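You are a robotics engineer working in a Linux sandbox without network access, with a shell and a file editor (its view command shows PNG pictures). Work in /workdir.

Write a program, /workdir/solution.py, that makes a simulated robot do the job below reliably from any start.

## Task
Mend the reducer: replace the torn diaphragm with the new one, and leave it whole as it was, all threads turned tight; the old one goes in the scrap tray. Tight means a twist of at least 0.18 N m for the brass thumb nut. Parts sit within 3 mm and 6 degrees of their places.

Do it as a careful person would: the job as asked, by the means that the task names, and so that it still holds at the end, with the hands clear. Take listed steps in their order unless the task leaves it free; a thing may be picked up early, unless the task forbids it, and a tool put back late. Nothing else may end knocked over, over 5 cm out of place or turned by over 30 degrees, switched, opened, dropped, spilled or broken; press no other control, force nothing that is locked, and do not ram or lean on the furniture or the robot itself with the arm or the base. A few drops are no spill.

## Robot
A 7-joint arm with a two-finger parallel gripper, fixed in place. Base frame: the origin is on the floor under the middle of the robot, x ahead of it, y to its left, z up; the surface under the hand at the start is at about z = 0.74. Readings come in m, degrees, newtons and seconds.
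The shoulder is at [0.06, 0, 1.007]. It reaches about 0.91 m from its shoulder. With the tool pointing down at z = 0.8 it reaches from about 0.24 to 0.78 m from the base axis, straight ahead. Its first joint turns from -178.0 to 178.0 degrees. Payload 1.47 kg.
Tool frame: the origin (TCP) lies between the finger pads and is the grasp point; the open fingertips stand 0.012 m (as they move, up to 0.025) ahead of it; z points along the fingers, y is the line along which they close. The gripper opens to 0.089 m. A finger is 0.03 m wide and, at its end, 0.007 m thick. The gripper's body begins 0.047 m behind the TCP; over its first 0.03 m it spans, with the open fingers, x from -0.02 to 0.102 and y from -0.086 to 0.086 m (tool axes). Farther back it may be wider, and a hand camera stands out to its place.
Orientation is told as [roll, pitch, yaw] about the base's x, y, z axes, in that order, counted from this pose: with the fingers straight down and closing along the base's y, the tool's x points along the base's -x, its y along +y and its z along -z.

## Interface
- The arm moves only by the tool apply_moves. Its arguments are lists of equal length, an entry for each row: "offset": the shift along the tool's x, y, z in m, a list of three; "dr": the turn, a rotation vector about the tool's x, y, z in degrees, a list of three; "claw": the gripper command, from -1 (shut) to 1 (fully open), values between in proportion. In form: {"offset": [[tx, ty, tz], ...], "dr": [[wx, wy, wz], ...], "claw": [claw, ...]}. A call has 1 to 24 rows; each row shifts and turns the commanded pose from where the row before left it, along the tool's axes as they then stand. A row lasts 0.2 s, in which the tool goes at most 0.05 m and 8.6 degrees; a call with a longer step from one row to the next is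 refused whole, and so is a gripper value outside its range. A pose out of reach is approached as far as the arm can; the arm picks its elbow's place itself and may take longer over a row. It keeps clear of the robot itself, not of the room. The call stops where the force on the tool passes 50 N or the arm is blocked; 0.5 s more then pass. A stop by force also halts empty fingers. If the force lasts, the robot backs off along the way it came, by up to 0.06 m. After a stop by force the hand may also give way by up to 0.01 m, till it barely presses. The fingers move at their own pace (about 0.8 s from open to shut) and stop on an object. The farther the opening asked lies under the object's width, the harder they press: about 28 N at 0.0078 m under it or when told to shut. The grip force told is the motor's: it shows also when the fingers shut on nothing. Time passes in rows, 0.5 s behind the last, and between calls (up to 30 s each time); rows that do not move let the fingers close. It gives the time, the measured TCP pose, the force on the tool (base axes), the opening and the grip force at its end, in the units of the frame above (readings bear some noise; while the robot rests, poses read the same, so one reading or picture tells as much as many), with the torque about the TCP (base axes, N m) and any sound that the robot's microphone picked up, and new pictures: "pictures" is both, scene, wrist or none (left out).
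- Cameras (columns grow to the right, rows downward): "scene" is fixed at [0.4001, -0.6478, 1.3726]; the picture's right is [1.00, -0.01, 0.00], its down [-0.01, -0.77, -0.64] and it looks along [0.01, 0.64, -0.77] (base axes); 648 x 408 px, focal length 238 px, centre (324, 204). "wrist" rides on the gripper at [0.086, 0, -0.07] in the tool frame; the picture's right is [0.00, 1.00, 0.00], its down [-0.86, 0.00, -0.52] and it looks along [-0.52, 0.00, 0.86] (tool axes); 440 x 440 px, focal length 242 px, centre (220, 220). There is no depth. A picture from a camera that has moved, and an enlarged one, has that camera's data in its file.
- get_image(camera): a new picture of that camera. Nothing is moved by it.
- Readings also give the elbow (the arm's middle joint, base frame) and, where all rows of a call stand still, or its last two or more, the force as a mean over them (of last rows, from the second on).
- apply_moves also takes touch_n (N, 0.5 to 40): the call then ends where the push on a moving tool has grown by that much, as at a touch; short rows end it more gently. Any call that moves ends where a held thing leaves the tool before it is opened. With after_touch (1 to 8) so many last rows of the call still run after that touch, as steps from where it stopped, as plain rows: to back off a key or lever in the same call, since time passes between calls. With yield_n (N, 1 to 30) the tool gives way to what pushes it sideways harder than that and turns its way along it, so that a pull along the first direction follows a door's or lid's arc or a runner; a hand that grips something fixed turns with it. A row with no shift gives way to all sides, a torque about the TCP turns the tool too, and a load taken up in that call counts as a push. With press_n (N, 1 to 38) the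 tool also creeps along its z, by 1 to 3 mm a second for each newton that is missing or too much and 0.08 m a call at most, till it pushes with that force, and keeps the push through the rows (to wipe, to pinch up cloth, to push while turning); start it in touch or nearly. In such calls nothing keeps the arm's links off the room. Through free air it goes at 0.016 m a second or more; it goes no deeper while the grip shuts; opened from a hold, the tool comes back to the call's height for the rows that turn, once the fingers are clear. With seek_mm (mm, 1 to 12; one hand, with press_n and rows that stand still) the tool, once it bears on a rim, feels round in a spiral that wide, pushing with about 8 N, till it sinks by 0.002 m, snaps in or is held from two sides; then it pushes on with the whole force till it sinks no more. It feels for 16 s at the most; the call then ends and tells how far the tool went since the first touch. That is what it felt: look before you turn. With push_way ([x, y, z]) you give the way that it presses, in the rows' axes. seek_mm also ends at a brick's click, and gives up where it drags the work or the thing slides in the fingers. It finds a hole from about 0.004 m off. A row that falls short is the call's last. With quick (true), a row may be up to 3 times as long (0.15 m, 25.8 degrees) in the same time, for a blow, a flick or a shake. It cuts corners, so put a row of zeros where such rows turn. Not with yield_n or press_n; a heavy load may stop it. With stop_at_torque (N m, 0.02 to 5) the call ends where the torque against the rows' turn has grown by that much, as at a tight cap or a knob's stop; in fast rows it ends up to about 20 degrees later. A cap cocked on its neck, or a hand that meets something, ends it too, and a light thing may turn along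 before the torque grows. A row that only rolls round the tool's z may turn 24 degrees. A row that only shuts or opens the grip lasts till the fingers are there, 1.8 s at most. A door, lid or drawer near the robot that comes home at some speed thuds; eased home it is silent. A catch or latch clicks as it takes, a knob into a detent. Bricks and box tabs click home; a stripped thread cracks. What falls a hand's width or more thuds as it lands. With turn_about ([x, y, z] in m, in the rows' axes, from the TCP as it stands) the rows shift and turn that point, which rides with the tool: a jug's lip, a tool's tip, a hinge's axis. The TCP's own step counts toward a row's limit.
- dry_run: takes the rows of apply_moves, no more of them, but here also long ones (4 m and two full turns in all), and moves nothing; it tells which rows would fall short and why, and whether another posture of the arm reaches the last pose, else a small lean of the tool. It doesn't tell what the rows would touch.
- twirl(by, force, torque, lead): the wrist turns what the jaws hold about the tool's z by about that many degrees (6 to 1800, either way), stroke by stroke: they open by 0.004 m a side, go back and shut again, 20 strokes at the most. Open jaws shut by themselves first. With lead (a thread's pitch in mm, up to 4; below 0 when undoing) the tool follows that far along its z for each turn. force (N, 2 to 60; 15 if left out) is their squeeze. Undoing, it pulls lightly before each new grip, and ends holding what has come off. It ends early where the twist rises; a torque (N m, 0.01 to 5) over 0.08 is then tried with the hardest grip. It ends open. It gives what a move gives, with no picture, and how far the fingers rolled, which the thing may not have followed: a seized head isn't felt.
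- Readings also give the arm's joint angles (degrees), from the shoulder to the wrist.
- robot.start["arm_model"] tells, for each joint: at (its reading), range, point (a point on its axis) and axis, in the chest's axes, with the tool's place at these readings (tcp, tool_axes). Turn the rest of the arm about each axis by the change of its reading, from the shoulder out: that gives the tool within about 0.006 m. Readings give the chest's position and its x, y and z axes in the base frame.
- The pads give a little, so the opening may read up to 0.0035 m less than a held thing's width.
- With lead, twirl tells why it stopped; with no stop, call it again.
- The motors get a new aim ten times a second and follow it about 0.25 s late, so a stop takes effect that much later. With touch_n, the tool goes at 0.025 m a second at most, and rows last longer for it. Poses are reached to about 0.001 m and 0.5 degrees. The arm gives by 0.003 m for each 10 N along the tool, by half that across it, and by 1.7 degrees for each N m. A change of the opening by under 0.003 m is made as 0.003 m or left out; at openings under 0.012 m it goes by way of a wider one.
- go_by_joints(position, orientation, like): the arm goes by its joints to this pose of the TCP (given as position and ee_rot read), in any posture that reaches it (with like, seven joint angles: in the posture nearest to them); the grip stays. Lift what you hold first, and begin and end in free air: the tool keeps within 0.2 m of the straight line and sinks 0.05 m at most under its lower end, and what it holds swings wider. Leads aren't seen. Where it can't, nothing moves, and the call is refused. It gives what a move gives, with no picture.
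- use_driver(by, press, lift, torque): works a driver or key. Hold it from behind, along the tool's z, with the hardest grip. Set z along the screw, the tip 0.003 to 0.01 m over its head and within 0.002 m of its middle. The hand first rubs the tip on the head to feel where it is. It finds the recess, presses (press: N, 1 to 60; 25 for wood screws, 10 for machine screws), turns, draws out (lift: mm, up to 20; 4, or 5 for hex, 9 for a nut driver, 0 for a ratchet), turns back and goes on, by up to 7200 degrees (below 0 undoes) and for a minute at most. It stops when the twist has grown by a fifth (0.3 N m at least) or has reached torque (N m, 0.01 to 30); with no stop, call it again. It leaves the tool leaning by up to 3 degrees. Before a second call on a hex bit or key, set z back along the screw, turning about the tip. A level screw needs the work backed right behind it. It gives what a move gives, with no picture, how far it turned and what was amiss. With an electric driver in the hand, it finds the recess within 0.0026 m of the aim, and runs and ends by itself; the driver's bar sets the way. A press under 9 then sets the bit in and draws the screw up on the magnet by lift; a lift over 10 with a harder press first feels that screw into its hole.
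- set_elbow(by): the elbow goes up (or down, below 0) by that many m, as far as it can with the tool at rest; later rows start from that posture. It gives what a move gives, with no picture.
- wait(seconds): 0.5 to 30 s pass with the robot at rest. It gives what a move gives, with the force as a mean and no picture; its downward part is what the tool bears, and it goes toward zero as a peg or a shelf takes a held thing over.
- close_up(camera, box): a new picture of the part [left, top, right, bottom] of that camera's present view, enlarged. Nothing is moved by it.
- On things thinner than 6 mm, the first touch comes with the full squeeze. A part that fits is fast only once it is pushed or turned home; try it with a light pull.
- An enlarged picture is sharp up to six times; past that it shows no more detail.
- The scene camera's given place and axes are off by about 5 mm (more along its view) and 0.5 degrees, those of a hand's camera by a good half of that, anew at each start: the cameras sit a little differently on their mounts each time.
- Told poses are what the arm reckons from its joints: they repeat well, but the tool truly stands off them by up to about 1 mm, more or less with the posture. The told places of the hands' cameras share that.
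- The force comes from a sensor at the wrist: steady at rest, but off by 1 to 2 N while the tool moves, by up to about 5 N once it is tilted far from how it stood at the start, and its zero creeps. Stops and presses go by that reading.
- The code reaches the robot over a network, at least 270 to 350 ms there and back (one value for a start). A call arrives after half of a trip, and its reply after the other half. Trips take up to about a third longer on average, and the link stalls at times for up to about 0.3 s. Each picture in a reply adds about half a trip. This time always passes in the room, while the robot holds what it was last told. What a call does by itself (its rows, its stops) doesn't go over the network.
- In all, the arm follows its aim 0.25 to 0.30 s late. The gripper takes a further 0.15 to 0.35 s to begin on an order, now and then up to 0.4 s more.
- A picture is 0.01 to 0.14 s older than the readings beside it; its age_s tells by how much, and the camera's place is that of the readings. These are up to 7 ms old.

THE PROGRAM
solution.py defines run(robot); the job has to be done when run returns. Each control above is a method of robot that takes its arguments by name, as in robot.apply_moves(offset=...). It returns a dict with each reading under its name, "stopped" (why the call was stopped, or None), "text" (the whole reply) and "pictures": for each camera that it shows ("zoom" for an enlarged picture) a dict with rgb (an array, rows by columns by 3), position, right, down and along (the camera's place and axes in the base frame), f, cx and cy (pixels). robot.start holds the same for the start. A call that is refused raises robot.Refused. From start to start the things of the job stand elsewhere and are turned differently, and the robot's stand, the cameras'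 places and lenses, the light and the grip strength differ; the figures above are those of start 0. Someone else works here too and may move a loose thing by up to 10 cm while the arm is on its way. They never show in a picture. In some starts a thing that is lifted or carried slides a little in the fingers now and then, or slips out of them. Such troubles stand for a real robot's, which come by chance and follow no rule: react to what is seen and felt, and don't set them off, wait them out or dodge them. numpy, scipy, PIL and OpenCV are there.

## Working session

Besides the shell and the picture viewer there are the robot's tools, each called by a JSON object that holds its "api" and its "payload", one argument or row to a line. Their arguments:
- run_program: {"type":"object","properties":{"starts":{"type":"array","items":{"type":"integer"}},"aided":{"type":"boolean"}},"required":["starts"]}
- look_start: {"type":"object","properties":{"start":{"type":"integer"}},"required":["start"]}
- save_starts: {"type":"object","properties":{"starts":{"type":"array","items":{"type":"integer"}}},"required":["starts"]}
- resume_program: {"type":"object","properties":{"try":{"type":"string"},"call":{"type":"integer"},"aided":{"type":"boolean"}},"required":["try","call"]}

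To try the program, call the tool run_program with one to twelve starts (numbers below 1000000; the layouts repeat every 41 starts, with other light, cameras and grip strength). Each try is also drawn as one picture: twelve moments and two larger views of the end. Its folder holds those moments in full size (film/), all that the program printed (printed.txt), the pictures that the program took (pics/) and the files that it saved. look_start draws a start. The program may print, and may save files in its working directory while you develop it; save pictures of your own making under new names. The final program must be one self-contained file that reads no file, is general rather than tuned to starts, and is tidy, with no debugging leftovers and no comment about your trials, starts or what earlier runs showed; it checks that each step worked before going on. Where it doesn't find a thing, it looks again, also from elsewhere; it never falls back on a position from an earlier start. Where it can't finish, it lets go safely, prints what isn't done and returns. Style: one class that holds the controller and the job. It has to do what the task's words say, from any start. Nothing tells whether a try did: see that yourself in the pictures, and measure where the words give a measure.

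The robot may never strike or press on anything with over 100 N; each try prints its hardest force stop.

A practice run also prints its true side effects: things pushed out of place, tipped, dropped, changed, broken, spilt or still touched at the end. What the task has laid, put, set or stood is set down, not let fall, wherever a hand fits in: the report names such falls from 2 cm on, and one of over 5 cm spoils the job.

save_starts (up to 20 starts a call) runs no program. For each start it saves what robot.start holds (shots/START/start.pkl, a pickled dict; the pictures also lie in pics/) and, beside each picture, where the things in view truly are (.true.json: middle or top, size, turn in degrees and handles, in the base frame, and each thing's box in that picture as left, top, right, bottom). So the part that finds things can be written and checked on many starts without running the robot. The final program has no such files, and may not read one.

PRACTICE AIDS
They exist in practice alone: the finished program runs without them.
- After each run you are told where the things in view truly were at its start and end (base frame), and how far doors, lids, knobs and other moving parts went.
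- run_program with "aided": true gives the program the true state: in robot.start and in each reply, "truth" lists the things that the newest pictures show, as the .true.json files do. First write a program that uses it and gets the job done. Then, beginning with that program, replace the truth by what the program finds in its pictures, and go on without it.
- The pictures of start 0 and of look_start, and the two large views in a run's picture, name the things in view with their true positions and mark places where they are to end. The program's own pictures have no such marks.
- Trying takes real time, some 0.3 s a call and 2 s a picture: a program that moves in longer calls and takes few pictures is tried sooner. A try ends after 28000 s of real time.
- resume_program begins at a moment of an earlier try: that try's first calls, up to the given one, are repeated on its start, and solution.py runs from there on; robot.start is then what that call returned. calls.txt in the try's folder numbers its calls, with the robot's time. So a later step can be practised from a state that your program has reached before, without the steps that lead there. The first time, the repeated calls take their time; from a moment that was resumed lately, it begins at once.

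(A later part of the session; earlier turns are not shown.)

```bash
cd /workdir && cat src/g_find.py src/i_parts.py
```

```text
    # ---------------------------------------------------------------- the workplace

    def reducer_candidates(self, view):
        """Places within reach that look like the reducer's blue plate, best if the tray is near."""
        points, colours, seen = self.plan_view(view, np.append(self.shoulder[:2], self.bench), 0.95, MAP_CELL)
        distance = np.linalg.norm(points[..., :2] - self.shoulder[:2], axis=-1)
        within = (distance > 0.35) & (distance < 0.8)
        if not np.any(seen & within):
            return []
        colours *= self.balance(colours[seen & within])
        plate, beside, tray = (
            self.ring_mean(self.tint(colours, colour), seen, inner / MAP_CELL, outer / MAP_CELL)
            for colour, inner, outer in (("blue", 0.045, 0.09), ("blue", 0.115, 0.16), ("brass", 0.12, 0.3)))
        score = (np.minimum(plate, 1.2 - plate) - 2 * beside) * np.clip(tray / 0.05, 0.3, 1) * within
        return self.peaks(score, points, 0.04, 0.15, 2)

    def face(self, bearing):
        """Take the working posture: hand down, its camera on the far side."""
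        self.take_posture(self.hand(self.apply(self.pose(self.shoulder, UP * bearing), (0.42, 0, 0.07)), bearing))

    def reducer_places(self):
        """Where to look for the reducer: by the scene camera, then by sweeping the bench."""
        ahead = self.outward(self.tool[:3, 3])
        for _, point in self.reducer_candidates(self.make_view(self.robot.start["pictures"]["scene"], False)):
            if abs(self.wrap(self.outward(point) - ahead)) < 110:
                yield point
        for bearing in ahead + np.array([0, 35, 70, -35, -70]):
            self.face(bearing)
            self.travel(self.vantage(self.apply(self.pose(UP * self.bench, UP * bearing), (0.65, 0, 0)), 0.4))
            yield from (point for _, point in self.reducer_candidates(self.look()))

    def find_reducer(self):
        for point in self.reducer_places():
            self.face(self.outward(point))
            self.travel(self.vantage(point, 0.36))
            self.white_balance[:] = 1
            view = self.look()
            _, colours, seen = self.plan_view(view, point, 0.25, MAP_CELL)
            self.white_balance, self.brightness = self.balance(colours[seen]), np.median(colours[seen])
            self.base = self.nut_triangle(self.look(point + UP * 0.07, 0.13), point)
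            if self.base is not None and self.calibrate():
                return
        raise Trouble("the reducer was not found")

    def nut_triangle(self, view, near):
        """The reducer's pose from the heads of its three nuts, or None."""
        cell, nut = 0.001, SHAPES["nut"]
        points, colours, seen = self.plan_view(view, near + UP * (NUT_HEIGHT + nut.height), 0.13, cell)
        heads = [point for _, point in self.peaks(self.spot_score(colours, seen, "brass", nut.radius / cell),
                                                  points, 0.3, 0.02, 6)]
        for three in combinations(heads, 3):
            centre = np.mean(three, axis=0)
            if all(abs(self.gap(head, centre) - STUD_CIRCLE) < 0.005 for head in three):
                yaw = np.angle(sum(complex(*(head - centre)[:2]) ** 3 for head in three), deg=True) / 3
                outward = self.outward(centre)
                return self.pose(np.append(centre[:2], self.bench), UP * (outward + self.wrap(yaw - outward, 120)))
        return None

    def calibrate(self):
        """Find the reducer's exact pose and the camera's errors from views of the nuts from all round."""
        head = Record(**{**vars(SHAPES["nut"]), "solids": SHAPES["nut"].solids[:1]})
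        tops = np.array([(x, y, NUT_HEIGHT + head.height) for x, y in STUDS])
        middle, sightings = self.apply(self.base, tops.mean(axis=0)), []
        for turn, lean, distance in ((0, 25, 0.28), (0, 30, 0.17), (55, 8, 0.2), (120, 0, 0.19), (0, 0, 0.16),
                                     (-120, 0, 0.19), (-55, 8, 0.2)):
            self.travel(self.vantage(middle, distance, self.outward(middle) + turn, lean))
            view = self.look(middle, 0.09)
            for top in tops:
                guess = self.base @ self.pose(top - UP * head.height)
                pose, share = self.fit([view], Record(kind="nut", shape=head), [guess], 0.012, STANDING)
                if share > 0.2:
                    sightings.append((view, top, self.project(view, self.apply(pose, UP * head.height))))
        spread = np.array([0.004, 0.004, 0.006, 0.006, 0.006, 0.006, 0.02, 0.02, 0.02, 0.002, 5.0])

        def placed(values):
            return self.pose(values[7:10]) @ self.base @ self.pose(turn=UP * values[10])

        def misses(values):
            result = []
            for view, top, pixel in sightings:
                self.seat_camera(view, values[:7])
                point = self.apply(placed(values), top)
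                result.extend((self.project(view, point) - pixel) * np.linalg.norm(point - view.eye) / view.f)
            return np.append(np.divide(result, 0.0003), values / spread)

        if len(sightings) < 12:
            return False
        solution = least_squares(misses, np.zeros(11), x_scale=spread, loss="soft_l1", f_scale=1.5)
        if np.median(abs(solution.fun)) > 2:
            return False
        self.mount, self.base = solution.x[:7], placed(solution.x)
        self.bench = self.base[2, 3]
        return True

    def map_bench(self, view):
        """Record which of the bench that this view shows is bare."""
        self.ground, colours, seen = self.plan_view(view, self.base[:3, 3], 0.45, MAP_CELL)
        if self.bare is None:
            self.bare = np.zeros_like(seen)
        seen = cv2.erode(np.uint8(seen), np.ones((5, 5))) > 0
        level = np.log(colours + 10)
        contrast = cv2.morphologyEx(level, cv2.MORPH_GRADIENT, np.ones((3, 3))).max(axis=-1)
        smooth = cv2.GaussianBlur(level, (0, 0), 0.8)
        green, yellow = smooth @ (-0.5, 1, -0.5), smooth @ (1, 0, -1)
        self.bare[seen] = ((abs(green) < 0.04) & (abs(yellow) < 0.3) & (contrast < 0.25))[seen]
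        self.room = cv2.distanceTransform(np.uint8(self.bare), cv2.DIST_L2, 5) * MAP_CELL

    def survey_bench(self):
        outward = self.pose(self.base[:3, 3], UP * self.outward(self.base[:3, 3]))
        for ahead in (0.06, -0.16):
            self.travel(self.vantage(self.apply(outward, (ahead, 0, 0)), 0.38))
            view = self.look()
            self.map_bench(view)
            self.tray = self.tray_in(view) if self.tray is None else self.tray

    def free_place(self, part):
        """A bare place for a part between the robot and the reducer, with room for the hand."""
        room = self.room.copy()

        def distance(point):
            return np.linalg.norm(self.ground[..., :2] - point[:2], axis=-1)

        for other in self.parts:
            for pose in (other.pose, other.place):
                if other is not part and pose is not None:
                    room = np.minimum(room, distance(pose[:3, 3]) - other.shape.radius)
        room -= part.shape.radius
        wanted = 0.02 if part.shape.radius > 0.05 else 0.04
        from_reducer, from_robot = distance(self.base[:3, 3]), distance(self.shoulder)
        allowed = (room > 0.55 * wanted) & (from_robot > 0.32) & (from_robot < 0.62)
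        allowed &= (from_reducer > 0.2) & (from_reducer < 0.345 - part.shape.radius)
        if not allowed.any():
            raise Trouble(f"there is no room to put the {part.name} down")
        cost = from_reducer + 0.2 * from_robot + 5 * np.maximum(wanted - room, 0)
        return self.pose(self.ground[allowed][cost[allowed].argmin()])

    def tray_in(self, view):
        """The pose of the scrap tray's floor if the view shows its whole rim, else None."""
        cell = 0.002
        points, colours, seen = self.plan_view(view, self.base[:3, 3] + UP * TRAY_HEIGHT, 0.5, cell)
        yellow = np.uint8((self.tint(colours, "brass") > 0.5) & seen)
        yellow = cv2.morphologyEx(yellow, cv2.MORPH_OPEN, np.ones((3, 3)))
        for contour in cv2.findContours(yellow, cv2.RETR_EXTERNAL, cv2.CHAIN_APPROX_SIMPLE)[0]:
            middle, sides, yaw = cv2.minAreaRect(contour)
            if all(abs(side * cell - TRAY_SIDE) < 0.02 for side in sides):
                position = points[0, 0] + np.append(np.multiply(middle, cell), TRAY_FLOOR - TRAY_HEIGHT)
                return self.pose(position, UP * yaw)
        return None

    def search_points(self, last_pose):
        """Where to aim the camera in search of a thing: its last place first, then all round the reducer."""
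        outward = self.pose(self.base[:3, 3], UP * self.outward(self.base[:3, 3]))
        points = list(self.apply(outward, [(x, y, 0) for x in (0.05, -0.2) for y in (0.2, 0, -0.2)]))
        if last_pose is None:
            return points
        last = np.append(last_pose[:2, 3], self.bench)
        return [last] + sorted(points, key=lambda point: self.gap(point, last))

    def find_tray(self):
        for point in self.search_points(self.tray):
            for _ in range(3):
                self.travel(self.vantage(point, 0.36))
                tray = self.tray_in(self.look())
                if tray is None:
                    break
                self.tray = tray
                if self.gap(tray[:3, 3], point) < 0.03:
                    return
                point = tray[:3, 3]
        raise Trouble("the scrap tray was not found")

    # ---------------------------------------------------------------- finding parts

    def add_part(self, name, kind, colour, home, lead=0.0, under=None):
        """A part of the job. Its home is on the part under it, over pins that begin lead above that."""
        home = self.base @ self.pose(home)
        part = Record(name=name, kind=kind, shape=SHAPES[kind], colour=colour, home=home, lead=lead, under=under,
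                      pose=home, place=None, astray=False, grip_opening=0.0, blocked=[])
        self.parts.append(part)
        return part

    def middle(self, part, pose=None):
        return self.apply(part.pose if pose is None else pose, UP * part.shape.height / 2)

    def has_colour(self, view, part, pose):
        _, _, radius, bottom, top = part.shape.solids[0]
        level = top if self.tilt(pose) < TOPPLED else (bottom + top) / 2
        points = self.apply(pose, 0.9 * radius * self.circle(36) + UP * level)[None]
        colours = self.sample(view.rgb, self.project(view, points))[self.in_sight(view, points, part.shape)]
        return len(colours) > 0 and self.tint(colours, part.colour, self.brightness).mean() > 0.2

    def measure(self, part, lean):
        """Locate a part that stands near its last pose, from above and aslant. Returns the grasp, or None."""
        shape = part.shape
        self.travel(self.vantage(self.middle(part), 0.2), FULL_OPENING)
        views = [self.look(self.middle(part), shape.radius + 0.03)]
        turns = sorted(range(-60, 60, 5), key=abs) if shape.period else [0]
        guesses = [self.slid(self.upright(part.pose, turn), views[0].eye, rise) for turn in turns for rise in (0, 0.01)]
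        pose, share = self.fit(views, part, guesses, 0.015, STANDING)
        if share < LEAST_SHARE or not self.has_colour(views[0], part, pose):
            return None
        part.pose = pose
        grasp = self.approach(part, lean)
        views.append(self.look(self.middle(part), shape.radius + 0.02))
        guesses = [self.slid(part.pose, views[0].eye, rise) for rise in np.arange(-0.012, 0.016, 0.0015)]
        pose, share = self.settle(views, part, *self.fit(views, part, guesses, 0.001, LOOSE))
        if share < (LEAST_SHARE if shape.period else SURE_SHARE):
            return None
        part.pose = pose
        return self.grasp_pose(part, pose, self.heading(grasp), self.lean(grasp))

    def settle(self, views, part, pose, share):
        """A fitted pose and its share, made upright if its tilt is within the error of the fit."""
        if self.tilt(pose) < (1.5 if part.shape.period else 5):
            return self.fit(views, part, [self.upright(pose)], 0, STANDING)
        return pose, share

    def candidates(self, view, part):
        """Points of the bench, within reach, before which the view shows a patch like the part."""
        radius, cell = part.shape.solids[0][2], 0.002
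        points, colours, seen = self.plan_view(view, self.base[:3, 3], 0.42, cell)
        score = self.spot_score(colours, seen, part.colour, 1.1 * radius / cell)
        score[np.linalg.norm(points[..., :2] - self.shoulder[:2], axis=-1) > 0.8] = 0
        for other in self.parts:
            if other is not part and other.pose is not None and other.colour == part.colour:
                middle = self.pose(self.middle(other))
                behind = self.slid(middle, view.eye, self.bench - middle[2, 3])[:3, 3]
                score[np.linalg.norm(points - behind, axis=-1) < 0.018] = 0
        found = [point for _, point in self.peaks(score, points, 0.12, 1.5 * radius, 12)]
        return found if part.pose is None else sorted(found, key=lambda point: self.gap(point, part.pose[:3, 3]))

    def tumbles(self, view, part, point):
        """The poses on the line of sight to a point of the bench that match best, however the part lies."""
        shape = part.shape
        tilts = (9, 18, 27) if shape.period else (20, 45, 70, 90, 110, 180)
        counts = [int(np.ceil((32 if shape.period else 24) * np.sin(np.radians(tilt)))) for tilt in tilts]
        turns = [np.zeros(3)] + [tilt * axis for tilt, count in zip(tilts, counts) for axis in self.circle(count)]
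        _, _, _, bottom, top = shape.solids[0]
        spots = [self.slid(self.pose(point), view.eye, rise)
                 for rise in np.arange(0.002, 0.115, 0.012 if shape.period else 0.02)]
        spots = [spot for spot in spots if spot[2, 3] < self.bench + 0.04 or self.gap(spot[:3, 3], self.base[:3, 3]) < 0.1]
        guesses = [spot @ self.pose(turn=turn) @ self.pose(-UP * (bottom + top) / 2) for spot in spots for turn in turns]
        matches = self.match(view, self.edge_image(view, part, spots[0]), part, guesses, 0.4 * shape.radius + 0.006, True)
        return [pose for _, pose in matches[:24]]

    def examine(self, part, point):
        """Tell whether the part lies, in whatever way, in line with a point of the bench, and if so locate it."""
        shape = part.shape
        core = Record(**{**vars(shape), "solids": [solid for solid in shape.solids if solid[:2] == (0, 0)],
                         "bores": [bore for bore in shape.bores if bore[:2] == (0, 0)]})
        core = Record(**{**vars(part), "shape": core})
        view = self.look(point, 1.3 * shape.radius + 0.035)
        pose, share = self.fit([view], core, self.tumbles(view, core, point), 0.001, TUMBLED)
        if share < LEAST_SHARE or not self.has_colour(view, part, pose):
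            return False

        middle = self.middle(part, pose)
        above = self.vantage(middle + UP * 0.02, 0.22)
        aside = above[:3, 1] * np.copysign(0.13, above[:3, 1] @ (middle - self.base[:3, 3]))
        views = []
        for tool in (above, self.pose(aside) @ above):
            self.travel(tool)
            views.append(self.look(middle, shape.radius + 0.04))
        centre = self.pose(self.apply(pose, UP * np.mean(shape.solids[0][3:])))
        point = self.slid(centre, views[0].eye, self.bench - centre[2, 3])[:3, 3]
        guesses = [self.slid(pose, views[0].eye, rise)
                   for pose in self.tumbles(views[0], core, point) for rise in np.arange(-0.018, 0.019, 0.006)]
        pose, share = self.fit(views, core, guesses, 0.002, TUMBLED)
        if part.kind == "spring" and self.tilt(pose) > 90:
            pose = self.turned(pose, self.middle(part, pose), 180 * pose[:3, 0])
        yaw = self.bearing((self.base if part.pose is None else part.pose)[:3, 0]) - self.bearing(pose[:3, 0])
        guesses = [pose @ self.pose(turn=UP * (yaw + turn)) for turn in (range(-60, 60, 2) if shape.period else [0])]
        pose, share = self.settle(views, part, *self.fit(views, part, guesses, 0, LOOSE))
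        if share < LEAST_SHARE or not self.has_colour(views[0], part, pose):
            return False
        part.pose, part.astray = pose, False
        return True

    def locate(self, part, lean=0.0):
        """Find a part wherever it is. Returns the pose to grip it in, with the open hand over it."""
        if part.pose is not None and not part.astray and (grasp := self.measure(part, lean)) is not None:
            return grasp
        for aim in self.search_points(part.pose):
            lookout = self.vantage(aim, 0.33)
            self.travel(lookout, FULL_OPENING)
            view = self.look()
            self.map_bench(view)
            for point in self.candidates(view, part)[:6]:
                if self.gap(self.tool[:3, 3], lookout[:3, 3]) > 0.01:
                    self.travel(lookout)
                if self.examine(part, point):
                    return self.approach(part, lean)
        raise Setback(f"the {part.name} was not found")

    def sits_at(self, part, pose, within=0.0022):
        miss = part.pose[:3, 3] - pose[:3, 3]
        return np.hypot(*miss[:2]) < within and abs(miss[2]) < min(within, 0.004) and self.tilt(part.pose) < 3
```

```bash
cd /workdir && cat src/k_handle.py src/n_nuts.py
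```

```text
    # ---------------------------------------------------------------- handling parts

    def grasp_pose(self, part, pose, heading, lean):
        """The tool pose that has the pads on the band of a part in this pose."""
        shape, angle = part.shape, np.radians(lean)
        band = self.apply(pose, UP * shape.band)
        tool = self.hand(band, heading, lean)
        if self.tilt(pose) < TOPPLED:
            tool = self.turned(tool, band, self.turn_between(UP, pose[:3, 2]))
            depth = shape.band - shape.tips
        else:
            depth = band[2] - self.cylinders(shape, pose)[0, 3] - 0.0015
        back = TIP_AHEAD + (PAD_HALF_WIDTH * abs(np.sin(angle)) - depth) / np.cos(angle)
        return tool @ self.pose(-UP * back)

    def choose_grasp(self, part, pose, lean):
        """The best grasp of a part in this pose, leaning so much or more.

        A part on its side is best gripped leaning away from its top, from where it can be stood up.
        """
        if self.tilt(pose) < TOPPLED or self.tilt(pose) > 160:
            headings, options = self.outward(pose[:3, 3]) + np.arange(-90, 91, 15), []
        else:
            headings, lean = self.bearing(pose[:3, 2]) + np.array([0, 180]), 0
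            options = [(more / 5 - 6, headings[0], LEAST_LEAN + more) for more in (0, 4, 8)]
        for heading in headings:
            for more in range(0, 36, 2):
                if self.within_reach(self.grasp_pose(part, pose, heading, lean + more)):
                    options.append((more / 10, heading, lean + more))
                    break
        grasps = [self.grasp_pose(part, pose, heading, lean) for _, heading, lean in options]
        costs = [cost + self.strain(grasp, part) + 8 * sum(abs(grasp[:3, 1] @ across) > 0.9 for across in part.blocked)
                 for (cost, _, _), grasp in zip(options, grasps)]
        if not np.isfinite(costs).any():
            raise Setback(f"the {part.name} is out of reach")
        return grasps[np.argmin(costs)]

    def approach(self, part, lean):
        """Bring the open hand over a part. Returns the grasp that it is lined up for."""
        grasp = self.choose_grasp(part, part.pose, lean)
        way = part.pose[:3, 2] if self.tilt(part.pose) < TOPPLED else 1.3 * UP
        self.travel(self.pose(way * (part.shape.height - part.shape.tips + 0.015)) @ grasp,
                    part.shape.width + FINGER_PLAY)
        return grasp

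    def facing(self, target):
        """The held part's target, turned as suits the wrist best where the part's symmetry allows."""
        turn = self.outward(target[:3, 3]) - self.heading(self.tool_for(target))
        if period := self.held.shape.period:
            turn = period * round(turn / period)
        return self.turned(target, target[:3, 3], UP * turn)

    def tool_for(self, target, height=0.0):
        """The tool pose that brings the held part to this height over target."""
        return self.raised(target, height) @ np.linalg.inv(self.in_hand)

    def height_over(self, target):
        return (self.tool @ self.in_hand)[2, 3] - target[2, 3]

    def grip(self, part):
        self.set_opening(part.grip_opening)
        if not -0.005 < self.opening - part.shape.width < 0.002:
            self.set_opening(max(self.opening, part.shape.width) + FINGER_PLAY)
            part.astray = True
            raise Setback(f"the fingers missed the {part.name}")
        in_hand = np.linalg.inv(self.tool) @ part.pose
        band, axis = self.apply(in_hand, UP * part.shape.band), in_hand[:3, 2]
        self.in_hand = self.pose((0, -band[1], 0)) @ self.turned(in_hand, band, self.turn_between(axis, axis * (1, 0, 1)))
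        self.held, part.blocked = part, []

    def release(self, play=FINGER_PLAY):
        part, self.held = self.held, None
        part.pose = self.tool @ self.in_hand
        part.astray = self.tilt(part.pose) > 8
        self.set_opening(part.shape.width + play)

    def easing(self, rest):
        """The shift that gives way to a sideways push on the hand, rest being the force without it."""
        push = (self.force - rest) * (1, 1, 0)
        return self.pose(np.clip(push * SIDE_GIVE, -0.001, 0.001) * (np.linalg.norm(push) > 0.8))

    def reach_down(self, part, grasp):
        """Lower the open fingers round a part, giving up if they meet anything short of its band."""
        if not self.move(grasp, 0.004, touch_n=4):
            short = self.tool[2, 3] - grasp[2, 3]
            self.move(self.raised(self.tool, 0.001))
            if short > max(0.002, part.shape.band - part.shape.tips - 0.002):
                part.blocked.append(grasp[:3, 1])
                raise Setback(f"something is in the way of the {part.name}")

    def pick(self, part, grasp):
        """Grip a part from where locate left the hand, and ease it off any pins that it sits on."""
        self.reach_down(part, grasp)
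        rest = self.force
        self.grip(part)
        if self.gap(part.pose[:3, 3], self.base[:3, 3]) > 0.03:
            return
        self.feel()
        for stage in range(4):
            self.move(self.raised(self.easing(rest) @ self.tool, 0.004), 0.001, rest=True)
            if rest[2] - self.force[2] > 16:
                self.release()
                raise Setback(f"the {part.name} is stuck")
            if part.kind == "cover" and stage < 2:
                self.note(self.robot.wait(seconds=6))  # A diaphragm that clings to the cover sinks back.
        if (clear := self.hover(self.tool))[2, 3] > self.tool[2, 3]:
            self.move(clear, 0.008)

    def check_grip(self):
        """See how the part sits in the fingers: it may have slid or swung, and rubber is squashed."""
        part, expected = self.held, self.tool @ self.in_hand
        band, across = self.apply(expected, UP * part.shape.band), self.tool[:3, 1]
        view = self.look(self.middle(part, expected), part.shape.radius + 0.02)
        swings = range(-12, 13, 3) if part.shape.period else range(-36, 37, 3)
        guesses = [self.turned(expected, band, across * swing) for swing in swings]
        squashes = self.opening / part.shape.width + np.arange(-1, 3) * 0.02 if part.kind == "diaphragm" else [1]
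        best = LEAST_SHARE
        for squash in squashes:
            squeeze = self.tool @ np.diag([1, squash, 1, 1]) @ np.linalg.inv(self.tool)
            pose, share = self.fit([view], part, list(squeeze @ guesses), 0.008, PINCHED, self.tool[:3, :3])
            if share > best:
                found = np.linalg.inv(squeeze @ self.tool) @ pose
                turn = Rotation.align_vectors(found[:3, :3].T, np.eye(3))[0].as_rotvec(degrees=True)
                best, self.in_hand = share, self.pose(found[:3, 3], turn)

    def lower(self, target):
        """Lower the held part till it bears, at about the target. Returns how far above that it stopped."""
        rest = self.force
        for _ in range(30):
            left, push = self.height_over(target), self.force - rest
            if push[2] > 1.5 + min(1.5 * np.hypot(*push[:2]), 5) or left < -0.003:
                break
            stage = 0.002 if push[2] > 0.8 else np.clip(left + 0.001, 0.0015, 0.003)
            self.move(self.raised(self.easing(rest) @ self.tool, -stage), 0.001, rest=True)
        return self.height_over(target)

    def set_down(self, target):
        """Lower the held part at target till it or a fingertip touches, and let go."""
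        def grounded():
            tool = self.tool_for(target)
            return self.raised(tool, np.clip(self.intrusions(tool, self.held, 0).max(), -0.012, 0.012))

        self.carry(self.raised(grounded(), 0.014))
        self.check_grip()
        if self.move(self.raised(grounded(), 0.006), 0.004, touch_n=4):
            self.move(self.raised(self.tool, -0.009), 0.001, touch_n=3)
        if self.tool[2, 3] > grounded()[2, 3] + 0.007:
            raise Setback(f"something is in the way under the {self.held.name}")
        self.release()

    def choose_place(self, part):
        """Look for a bare place for a part, or for the tray if it is scrap."""
        if part is self.scrap:
            self.find_tray()
            part.place = self.tray
            return
        for _ in range(3):
            aim = self.free_place(part)[:3, 3]
            self.travel(self.vantage(aim, 0.3, lean=10), None if self.held else FULL_OPENING)
            self.map_bench(self.look())
            part.place = self.free_place(part)
            if self.gap(part.place[:3, 3], aim) < 0.05:
                return

    def park(self):
        """Put the held part in its place: standing, turned as it was, or else nearer to standing than before."""
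        part, axis = self.held, self.in_hand[:3, 2]
        lean = self.wrap(self.bearing((-axis[2], axis[0])) - 30) + 30
        if part is self.scrap:
            self.set_down(self.amid_tray())
        elif LEAST_LEAN < lean < 35:
            self.set_down(self.facing(part.place @ self.pose(turn=UP * self.bearing(part.pose[:3, 0]))))
        else:
            self.set_down(self.righted(lean))

    def amid_tray(self):
        """The pose of the held part that keeps it farthest from the tray's walls."""
        turn = self.outward(self.tray[:3, 3]) - self.heading(self.tool)
        target = self.upright(self.tool @ self.in_hand, turn)
        x, y, radius, _, _ = self.cylinders(self.held.shape, np.linalg.inv(self.tray) @ target).T
        middle = [((line - radius).min() + (line + radius).max()) / 2 for line in (x, y)]
        target[:3, 3] -= self.tray[:3, :2] @ middle + UP * (target[2, 3] - self.tray[2, 3])
        return target

    def righted(self, lean):
        """The pose on its place for a held part that would stand with the hand at this lean.

        If the hand cannot lean nearly so far, the part goes on its side, turned for a better grasp.
        """
        part, point = self.held, self.held.place[:3, 3]
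        stands = LEAST_LEAN - 20 < lean < MOST_LEAN + 20
        lean = np.clip(lean if stands else lean - np.copysign(90, lean), LEAST_LEAN, MOST_LEAN)
        options = []
        for turn in range(-90, 91, 30):
            target = self.hand(point, self.outward(point) + turn, lean) @ self.in_hand
            bottom = self.cylinders(part.shape, target)[:len(part.shape.solids), 3].min()
            target[:3, 3] += point - np.append(self.apply(target, UP * part.shape.band)[:2], bottom)
            cost = self.strain(self.tool_for(target), part)
            if not stands:
                cost += self.strain(self.grasp_pose(part, target, self.bearing(target[:3, 2]), LEAST_LEAN), part)
            options.append((cost, target))
        return min(options, key=lambda option: option[0])[1]

    def insert(self):
        """Slide the held part down its pins to its home."""
        part, home = self.held, self.facing(self.held.home)
        self.carry(self.tool_for(home, part.lead + 0.012))
        self.check_grip()
        if not self.reaches(self.tool_for(home, part.lead + 0.012)):
            raise Setback(f"the {part.name} has swung in the fingers")
        self.move(self.tool_for(home, self.height_over(home) - 0.002))
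        self.move(self.tool_for(home, part.lead + 0.006), 0.004, touch_n=5)
        for shift in FEELERS[:1 if part.grip_opening else None]:
            self.check_grip()
            self.move(self.tool_for(home @ self.pose(shift), part.lead + 0.002), 0.002, rest=True)
            left = self.lower(home)
            if left < 0.004 or part.grip_opening:
                self.release()
                return
            self.move(self.raised(self.tool, max(part.lead - left, 0) + 0.007), 0.002)
        raise Setback(f"the {part.name} does not go into its place")

    # ---------------------------------------------------------------- the threads

    def stroke_room(self, nut):
        """How far the hand must lean to reach a nut's stud, and how far it can then turn to either side."""
        top, outward = self.raised(nut.home, 0.06), self.outward(nut.home[:3, 3])
        if self.reaches(self.grasp_pose(nut, top, outward, 0)):
            return 0, MOST_TURN
        for lean in range(4, 30):
            poses = [(top, 0), (nut.home, -60), (nut.home, 60)]
            if all(self.reaches(self.grasp_pose(nut, pose, outward + turn, lean)) for pose, turn in poses):
                return lean, 60
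        raise Trouble(f"the stud of the {nut.name} is out of reach")

    def swing(self, centre, angle, rise=0.0, pace=22.5, rest=False, **options):
        """Turn the hand about the upright through centre, anticlockwise from above, rising as it goes."""
        if self.tilt(self.tool) > 179 and self.gap(centre, self.tool[:3, 3]) < 0.001:
            count = int(np.ceil(abs(angle) / pace))
            path = [self.tool @ self.pose(-UP * rise * share, -UP * angle * share)
                    for share in np.arange(1, count + 1) / count]
        else:
            count = int(np.ceil(abs(angle) / min(pace, 8.0)))
            path = [self.pose(centre + UP * rise * share, UP * angle * share) @ self.pose(-centre) @ self.tool
                    for share in np.arange(1, count + 1) / count]
        return self.follow(path + path[-1:] * 3 * rest, **options)

    def turn_nut(self, angle, extra_rise=0.0, **options):
        """Turn the held nut along its thread. Tells whether it went all the way."""
        centre = (self.tool @ self.in_hand)[:3, 3]
        return self.swing(centre, angle, PITCH * angle / 360 + extra_rise, **options)

    def wind(self, nut, rise, turn, lean):
        """Put the open fingers round a nut on its stud, the hand turned this far from outward."""
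        if self.held:
            self.release(0.0065)
        nut.pose = self.raised(nut.home, rise)
        heading = self.outward(nut.home[:3, 3]) + turn
        if abs(heading - self.heading(self.tool)) > 2:
            self.swing(nut.home[:3, 3] if lean else self.tool[:3, 3], heading - self.heading(self.tool))
        grasp = self.grasp_pose(nut, nut.pose, self.heading(self.tool), lean)
        if np.abs(self.apply(grasp - self.tool, [UP * 0.02, -UP * 0.03])).max() > 0.0008:
            self.move(grasp)

    def straddle(self, nut, rise, lean):
        """Bring the open fingers down round a nut on its stud."""
        grasp = self.grasp_pose(nut, self.raised(nut.home, rise), self.outward(nut.home[:3, 3]), lean)
        if self.gap(grasp[:3, 3], self.tool[:3, 3]) > 0.003 or abs(self.heading(grasp) - self.heading(self.tool)) > 5:
            self.travel(self.raised(grasp, 0.025))
        self.set_opening(nut.shape.width + 0.006)
        self.reach_down(nut, grasp)

    def comes_off(self, rest):
        """Pull lightly on the held nut, rest being the force without a pull. Tells whether it came."""
        clear = self.tool[2, 3] + 0.005
        for _ in range(8):
            if rest[2] - self.force[2] > 2.5:
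                break
            if self.tool[2, 3] > clear:
                return True
            self.move(self.raised(self.easing(rest) @ self.tool, 0.002), 0.001, rest=True)
        return False

    def unscrew(self, nut):
        """Turn a nut off its stud, stroke by stroke, and keep it in the hand."""
        lean, half = self.stroke_room(nut)
        rise = max(0.0, nut.pose[2, 3] - nut.home[2, 3])
        self.straddle(nut, rise, lean)
        loosening = 40
        while rise < 0.012:
            self.wind(nut, min(rise, 0.007), -half, lean)
            rest = self.force
            self.grip(nut)
            if loosening:
                self.turn_nut(loosening, pace=4)
            self.turn_nut(2 * half - loosening, 0.002, rest=True)
            rise, loosening = rise + PITCH * half / 180, 0
            if self.comes_off(rest):
                return
        self.release()
        raise Trouble(f"the {nut.name} does not come off")

    def start_thread(self, nut):
        """Set the held nut on its stud and turn it till a light pull shows that the thread has caught."""
        _, half = self.stroke_room(nut)
        stud = self.raised(nut.home, STUD_HEIGHT - NUT_HEIGHT)
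        self.carry(self.tool_for(self.facing(stud), 0.014))
        for shift in FEELERS:
            self.check_grip()
            start = self.facing(self.pose(shift) @ stud)
            stroke = [self.tool_for(start @ self.pose(turn=UP * half * share)) for share in (1, 0.5, 0, -0.5, -1)]
            if not all(self.reaches(tool) and self.lean(tool) > -8 for tool in stroke):
                raise Setback(f"the {nut.name} has swung in the fingers")
            self.move(self.raised(stroke[0], 0.007))
            self.move(self.raised(stroke[0], 0.002), 0.002, rest=True)
            rest = self.force
            self.lower(self.raised(stud, -0.002))
            self.turn_nut(-2 * half, -0.0003, pace=12, stop_at_torque=SNUG_TORQUE)
            if not self.comes_off(rest):
                return
            self.move(self.raised(stroke[2], 0.007))
        raise Setback(f"the thread of the {nut.name} does not catch")

    def run_down(self, nut, rise):
        """Turn a nut down its stud till it is snug."""
        lean, half = self.stroke_room(nut)
        while rise > -0.004:
            self.wind(nut, max(rise, 0.0), half, lean)
            self.grip(nut)
            if not self.turn_nut(-2 * half, pace=22.5 if rise > 0.002 else 11.5, stop_at_torque=SNUG_TORQUE):
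                self.release(0.0065)
                return
            rise -= PITCH * half / 180
        self.release(0.0065)
        raise Setback(f"the {nut.name} turns without getting tight")

    def twist(self, nut):
        """The torque on the hand about a nut's stud, anticlockwise from above."""
        return (self.moment + np.cross(self.tool[:3, 3] - nut.home[:3, 3], self.force))[2]

    def tighten(self, nut):
        """Turn a snug nut on, a few degrees at a time, till the resting wrist feels the full torque."""
        lean, _ = self.stroke_room(nut)
        self.straddle(nut, 0.0, lean)
        self.wind(nut, 0.0, 45, lean)
        rest, highest = self.twist(nut), 0.0
        self.grip(nut)
        for _ in range(30):
            self.turn_nut(-3, pace=1.5)
            highest = max(highest, self.twist(nut) - rest)
            if highest >= AIMED_TORQUE:
                break
        self.release(0.0065)
        if highest < TIGHT_TORQUE:
            raise Setback(f"the {nut.name} does not get tight")
        print(f"The {nut.name} is tightened to {highest:.2f} N m.")
```

```bash
cd /workdir && cat src/t_job.py src/z_main.py dev.py mk.sh L.sh
```

```text
    # ---------------------------------------------------------------- the job

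    def on_stud(self, part):
        return part.kind == "nut" and self.gap(part.pose[:3, 3], part.home[:3, 3]) < 0.002 and self.tilt(part.pose) < 5

    def least_lean(self, part):
        """The lean to grip a part with, so that the hand reaches where it is to go."""
        if part is self.scrap:
            return self.lean(self.choose_grasp(part, self.tray, 0))
        return self.stroke_room(part)[0] if part.kind == "nut" else 0

    def take(self, part, grasp):
        if self.on_stud(part):
            self.unscrew(part)
        else:
            self.pick(part, grasp)

    def remove(self, part):
        """Take a part off the reducer, until it is seen on its place on the bench or in the tray."""
        self.choose_place(part)
        for _ in range(6):
            grasp = self.locate(part, self.least_lean(part))
            if self.sits_at(part, part.place, 0.04):
                return
            self.take(part, grasp)
            self.park()
            if part is self.scrap:
                self.choose_place(part)
        raise Trouble(f"the {part.name} does not stay where it is put")

    def refit(self, part):
        """Put a part on the reducer, until it is seen sitting in its home."""
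        if part.under and not part.shape.period:
            part.home = self.pose(np.append(part.under.pose[:2, 3] - part.home[:2, 3], 0)) @ part.home
        for _ in range(8):
            grasp = self.locate(part, self.least_lean(part))
            if self.sits_at(part, part.home, 0.003 if part.kind == "spring" else 0.0022):
                return
            on_stack = part.under and self.gap(part.pose[:3, 3], self.base[:3, 3]) < 0.1
            if on_stack or self.tilt(part.pose) > 5 and not part.shape.period:
                self.remove(part)
                if on_stack:
                    self.refit(part.under)
                continue
            self.take(part, grasp)
            if part.kind == "nut":
                self.start_thread(part)
                self.run_down(part, 0.005)
            else:
                self.insert()
        raise Trouble(f"the {part.name} does not sit in its place")

    def remove_spring(self, spring):
        """The spring goes with its seat, unless it has fallen off."""
        spring.pose = on_seat = self.raised(spring.under.pose, spring.home[2, 3] - spring.under.home[2, 3])
        self.locate(spring)
        if self.sits_at(spring, on_seat, 0.004):
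            spring.pose = None
        else:
            self.remove(spring)

    def refit_spring(self, spring):
        if spring.pose is None:
            spring.pose = spring.home
        self.refit(spring)

    def steps(self):
        """The job as a list of (what is to be done, method, part)."""
        nuts = [self.add_part(f"{which} thumb nut", "nut", "brass", (x, y, NUT_HEIGHT))
                for which, (x, y) in zip(("far", "left", "right"), STUDS)]
        old = self.add_part("torn diaphragm", "diaphragm", "brown", UP * FLANGE_HEIGHT)
        new = self.add_part("new diaphragm", "diaphragm", "red", UP * FLANGE_HEIGHT, 0.014)
        seat = self.add_part("spring seat", "seat", "white", UP * (FLANGE_HEIGHT + 0.003), 0.019, new)
        spring = self.add_part("spring", "spring", "brass", UP * (FLANGE_HEIGHT + 0.012), 0.01, seat)
        cover = self.add_part("cover", "cover", "black", UP * COVER_HEIGHT, 0.04, spring)
        self.scrap, new.grip_opening = old, SOFT_GRIP
        new.pose = spring.pose = None
        cover.place = self.free_place(cover)
        return [("find", self.locate, new),
                *[("take off", self.remove, part) for part in (*nuts, cover, seat)],
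                ("take off", self.remove_spring, spring),
                ("scrap", self.remove, old),
                ("fit", self.refit, new),
                ("fit", self.refit, seat),
                ("fit", self.refit_spring, spring),
                ("fit", self.refit, cover),
                *[("screw on", self.refit, nut) for nut in nuts],
                *[("tighten", self.tighten, nut) for nut in nuts]]

    def attempt(self, method, part, tries=6):
        """Do a step. After a setback, put down what the hand holds and begin the step again."""
        for left in reversed(range(tries)):
            try:
                if self.held:
                    self.choose_place(self.held)
                    self.park()
                method(part)
                return
            except Setback as setback:
                if not left:
                    raise
                print(f"Trying again: {setback}.")

    def withdraw(self):
        """Leave the hand empty and clear of everything."""
        with suppress(Trouble):
            if self.held:
                self.choose_place(self.held)
                self.park()
        with suppress(Trouble):
            if self.held:
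                self.move(self.raised(self.tool, -self.height_over(self.base)), 0.004, touch_n=4)
                self.release()
        with suppress(Trouble):
            self.travel(self.vantage(self.base[:3, 3], 0.34))

    def run(self):
        steps = None
        try:
            self.find_reducer()
            self.survey_bench()
            steps = self.steps()
            while steps:
                self.attempt(*steps[0][1:])
                del steps[0]
            print("The diaphragm is replaced and the reducer is whole and tight.")
        except (Trouble, self.robot.Refused) as trouble:
            undone = [f"{verb} the {part.name}" for verb, _, part in steps or []]
            print(f"Stopped: {trouble}. Not done: {', '.join(undone) or 'the whole job'}.")
        if self.base is not None:
            self.withdraw()


def run(robot):
    ReducerJob(robot).run()


import pickle, sys, time, traceback
TN={'nut':'brass thumb nut','cover':'reducer cover','spring':'reducer spring','seat':'spring seat'}
class Spy:
    def __init__(s,robot,log): s.r=robot; s.log=log; s.start=robot.start; s.Refused=robot.Refused; s.n=0; s.truth=None; s.t=0
    def __getattr__(s,name):
        def call(**k):
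            o=getattr(s.r,name)(**k); s.n+=1
            if o.get('truth') is not None: s.truth=o['truth']
            if 'position' in o:
                s.last=o
                s.t=o['t']; f=sys._getframe(1); st=[]
                while f and len(st)<2:
                    if f.f_code.co_name not in('follow','move','set_opening'): st.append(f.f_code.co_name)
                    f=f.f_back
                ex={a:b for a,b in o.items() if not a.startswith(('joints allow','stopped in')) and a not in('mean force','t','position','ee_rot','ft_force','moment','width','grip_force','joint angles','stopped','text','pictures','truth','elbow','chest position','chest axes','arm_model')}
                s.log('  M%d t%.0f %s p%s r%s F%s Mz%.2f w%.4f g%.0f j%s %s %s'%(s.n,o['t'],'<'.join(st),o['position'],o['ee_rot'],o['ft_force'],o['moment'][2],o['width'],o['grip_force'],[int(o['joint angles'][i]) for i in (2,4,6)],'STOP '+o['stopped'][:60] if o['stopped'] else '','EXTRA '+str(ex)[:200] if ex else ''))
            return o
        return call
def r1(v,k=1000): return np.round(np.array(v,float)*k,1).tolist()
class Dev(ReducerJob):
    def __init__(s,robot):
        s.f=open('log.txt','w',buffering=1); s.k=0
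        super().__init__(Spy(robot,s.log))
    def log(s,*a): print(*a,file=s.f)
    def true(s,part,pose):
        name=TN.get(part.kind) or ('diaphragm' if part.colour=='red' else 'torn diaphragm')
        ts=[t for t in s.robot.truth or [] if t['name']==name]
        if not ts: return ''
        best=None
        for t in ts:
            for k in (0,120,240):
                c=s.apply(pose@s.pose(turn=UP*k),[.0128 if part.shape.period else 0,0,part.shape.height/2]); d=c-t['centre']
                if best is None or np.linalg.norm(d)<np.linalg.norm(best[0]): best=(d,t,k)
        d,t,k=best
        return 'ERR %s'%r1(s.pose(turn=-UP*s.heading(s.tool))[:3,:3]@d)+(' yaw %.1f'%s.wrap(s.bearing(pose[:3,0])+k-t['yaw']-90) if part.shape.period else '')+' ttilt %s z%s'%(t['tilt'],t['foot_top_z'])
    def fit(s,views,part,guesses,reach,slack,frame=None):
        t0=time.process_time(); pose,share=super().fit(views,part,guesses,reach,slack,frame); s.k+=1
        if pose is None: return pose,share
        who=sys._getframe(1).f_code.co_name
        txt='F%d %s %s sh %.2f p%s tilt %.1f %s cpu%.1f'%(s.k,who,part.kind,share,r1(pose[:3,3]),s.tilt(pose),s.true(part,pose),time.process_time()-t0)
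        if frame is not None and s.held:
            a=np.linalg.inv(s.tool)@pose; b=UP*part.shape.band
            txt+=' band %s d %s rot %s'%(r1(s.apply(a,b)),r1(s.apply(a,b)-s.apply(s.in_hand,b)),r1(Rotation.align_vectors((a[:3,:3]@s.in_hand[:3,:3].T).T,np.eye(3))[0].as_rotvec(degrees=True),1))
        s.log(txt)
        if who!='calibrate' or s.k%3==0:
            vs=[{**vars(v),'rgb':cv2.imencode('.png',np.clip(v.rgb*.8+.5,0,255).astype(np.uint8))[1],'load':v.load and (vars(v.load[0]),v.load[1])} for v in views]
            pickle.dump(dict(views=vs,kind=part.kind,colour=getattr(part,'colour','brass'),guesses=guesses,reach=reach,slack=slack,frame=frame,pose=pose,share=share,truth=s.robot.truth,who=who,in_hand=s.in_hand,brightness=s.brightness,base=s.base),open('F%03d.pkl'%s.k,'wb'))
        return pose,share
    def has_colour(s,view,part,pose):
        r=super().has_colour(view,part,pose)
        if not r: s.log('NOCOLOUR',part.name)
        return r
    def lose_load(s):
        part=s.held; s.robot.wait(seconds=3); s.robot.get_image(camera='scene'); p=s.tool@s.in_hand
        s.log('SLIP',part.name,'at',r1(s.apply(np.linalg.inv(s.base),p[:3,3])),s.true(part,p)); super().lose_load()
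    def calibrate(s):
        r=super().calibrate(); s.log('CAL',r,r1(s.mount[:3]),r1(s.mount[3:6],57.3),r1(s.mount[6],100),'base',r1(s.base[:3,3]),'r %.3f'%s.gap(s.base[:3,3],s.shoulder)); return r
    def attempt(s,method,arguments,**k):
        s.log('STEP',method.__name__,arguments.name,'call',s.robot.n,'t',s.robot.t)
        def m(*a):
            try: return method(*a)
            except Trouble as e: s.log('SETBACK',e,'call',s.robot.n); raise
        return super().attempt(m,arguments,**k)
def run(robot):
    j=Dev(robot)
    try: j.run()
    except Exception: j.log(traceback.format_exc()); print(traceback.format_exc()[-900:])
    j.log('END t',j.robot.t)
#!/bin/bash
cd /workdir
if [ "$1" = final ]; then cat src/[a-z]_*.py > solution.py; else cat src/[a-y]_*.py dev.py $1 > solution.py; fi
python3 -c "import ast;ast.parse(open('solution.py').read())" && wc -l solution.py
#!/bin/bash
# L.sh rundir from to : log lines between call numbers
awk -v a=$2 -v b=$3 '/^  M[0-9]/{n=substr($1,2)+0} n>=a && n<=b' /workdir/runs/$1/log.txt | sed 's/ cpu[0-9.]*//; s/ttilt 0 //; s/STOP stopped in row \([0-9]*\): the force on.*/TOUCH\1/; s/STOP stopped in row \([0-9]*\): the torque.*/TORQ\1/; s/, /,/g; s/^  //; s/\([^0-9]\)0\./\1./g' | cut -c1-${4:-170}
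```

```bash
cd /workdir && ./mk.sh
```

```text
1540 solution.py
```

{"api": "run_program", "payload": {
  "starts": [11,22],
  "aided": true
}}

```text
start 11: the program ran to its end; ended at 1425 s after 656 calls; force stops 0; side effects: none; picture: runs/019_start11/film.png
truly, at the start (base frame, m): diaphragm middle [0.758, -0.265, 0.751], turned 77.0 degrees; reducer cover middle [0.546, -0.405, 0.827], turned -135.0 degrees; brass thumb nut middle [0.58, -0.438, 0.817], turned -135.0 degrees; brass thumb nut middle [0.553, -0.338, 0.817], turned -135.0 degrees; brass thumb nut middle [0.479, -0.412, 0.817], turned -135.0 degrees; torn diaphragm middle [0.546, -0.405, 0.809], turned -135.0 degrees; scrap top [0.411, -0.583, 0.744], turned -139.0 degrees
truly, at the end (base frame, m): diaphragm middle [0.526, -0.4, 0.809], turned 105.0 degrees; reducer cover middle [0.547, -0.406, 0.827], turned -135.0 degrees; brass thumb nut middle [0.58, -0.438, 0.817], turned 68.0 degrees; brass thumb nut middle [0.553, -0.338, 0.817], turned 100.0 degrees; brass thumb nut middle [0.479, -0.412, 0.817], turned 67.0 degrees; torn diaphragm middle [0.405, -0.594, 0.755], turned -156.0 degrees; scrap top [0.411, -0.583, 0.744], turned -139.0 degrees; scrap tray middle [0.411, -0.583, 0.757], turned -139.0 degrees; reducer leaflet middle [0.801, -0.623, 0.873], turned -139.0 degrees
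The far thumb nut is tightened to 0.28 N m.
The left thumb nut is tightened to 0.26 N m.
The right thumb nut is tightened to 0.29 N m.
The diaphragm is replaced and the reducer is whole and tight.

start 22: the program ran to its end; ended at 1455 s after 659 calls; force stops 0; side effects: none; picture: runs/019_start22/film.png
truly, at the start (base frame, m): diaphragm middle [0.663, 0.19, 0.751], turned -155.0 degrees; reducer cover middle [0.673, 0.05, 0.827], turned -90.0 degrees; brass thumb nut middle [0.72, 0.05, 0.817], turned -90.0 degrees; brass thumb nut middle [0.63, 0.102, 0.817], turned -90.0 degrees; brass thumb nut middle [0.63, -0.002, 0.817], turned -90.0 degrees; torn diaphragm middle [0.673, 0.05, 0.809], turned -90.0 degrees; scrap top [0.739, -0.153, 0.744], turned -87.0 degrees; scrap tray middle [0.739, -0.153, 0.757], turned -87.0 degrees
truly, at the end (base frame, m): diaphragm middle [0.654, 0.039, 0.809], turned 150.0 degrees; reducer cover middle [0.673, 0.05, 0.827], turned -90.0 degrees; brass thumb nut middle [0.72, 0.05, 0.817], turned 110.0 degrees; brass thumb nut middle [0.63, 0.102, 0.817], turned 113.0 degrees; brass thumb nut middle [0.63, -0.002, 0.817], turned 112.0 degrees; torn diaphragm middle [0.746, -0.168, 0.755], turned -109.0 degrees; scrap top [0.739, -0.153, 0.744], turned -87.0 degrees; scrap tray middle [0.739, -0.153, 0.757], turned -87.0 degrees; reducer leaflet middle [1.026, -0.024, 0.873], turned -77.0 degrees; temperature sensor middle [0.64, 0.434, 0.765], turned -90.0 degrees
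truly, parts that move: brown carton left wall turns from 90 (shut) to 0 (open) degrees: 2 at the start, 2 to 2 on the way, 2 at the end; brown carton left top flap turns from 90 (shut) to 0 (open) degrees: 0 at the start, 0 to 0 on the way, 0 at the end; brown carton left bottom flap turns from 90 (shut) to 0 (open) degrees: 0 at the start, 0 to 0 on the way, 0 at the end; brown carton front top flap turns from 90 (shut) to 0 (open) degrees: 0 at the start, 0 to 0 on the way, 0 at the end; brown carton front bottom flap turns from 90 (shut) to 0 (open) degrees: 0 at the start, 0 to 0 on the way, 0 at the end; brown carton back top flap turns from 90 (shut) to 0 (open) degrees: 0 at the start, 0 to 0 on the way, 0 at the end
Trying again: something is in the way of the spring seat.
The far thumb nut is tightened to 0.32 N m.
The left thumb nut is tightened to 0.30 N m.
The right thumb nut is tightened to 0.29 N m.
The diaphragm is replaced and the reducer is whole and tight.
```

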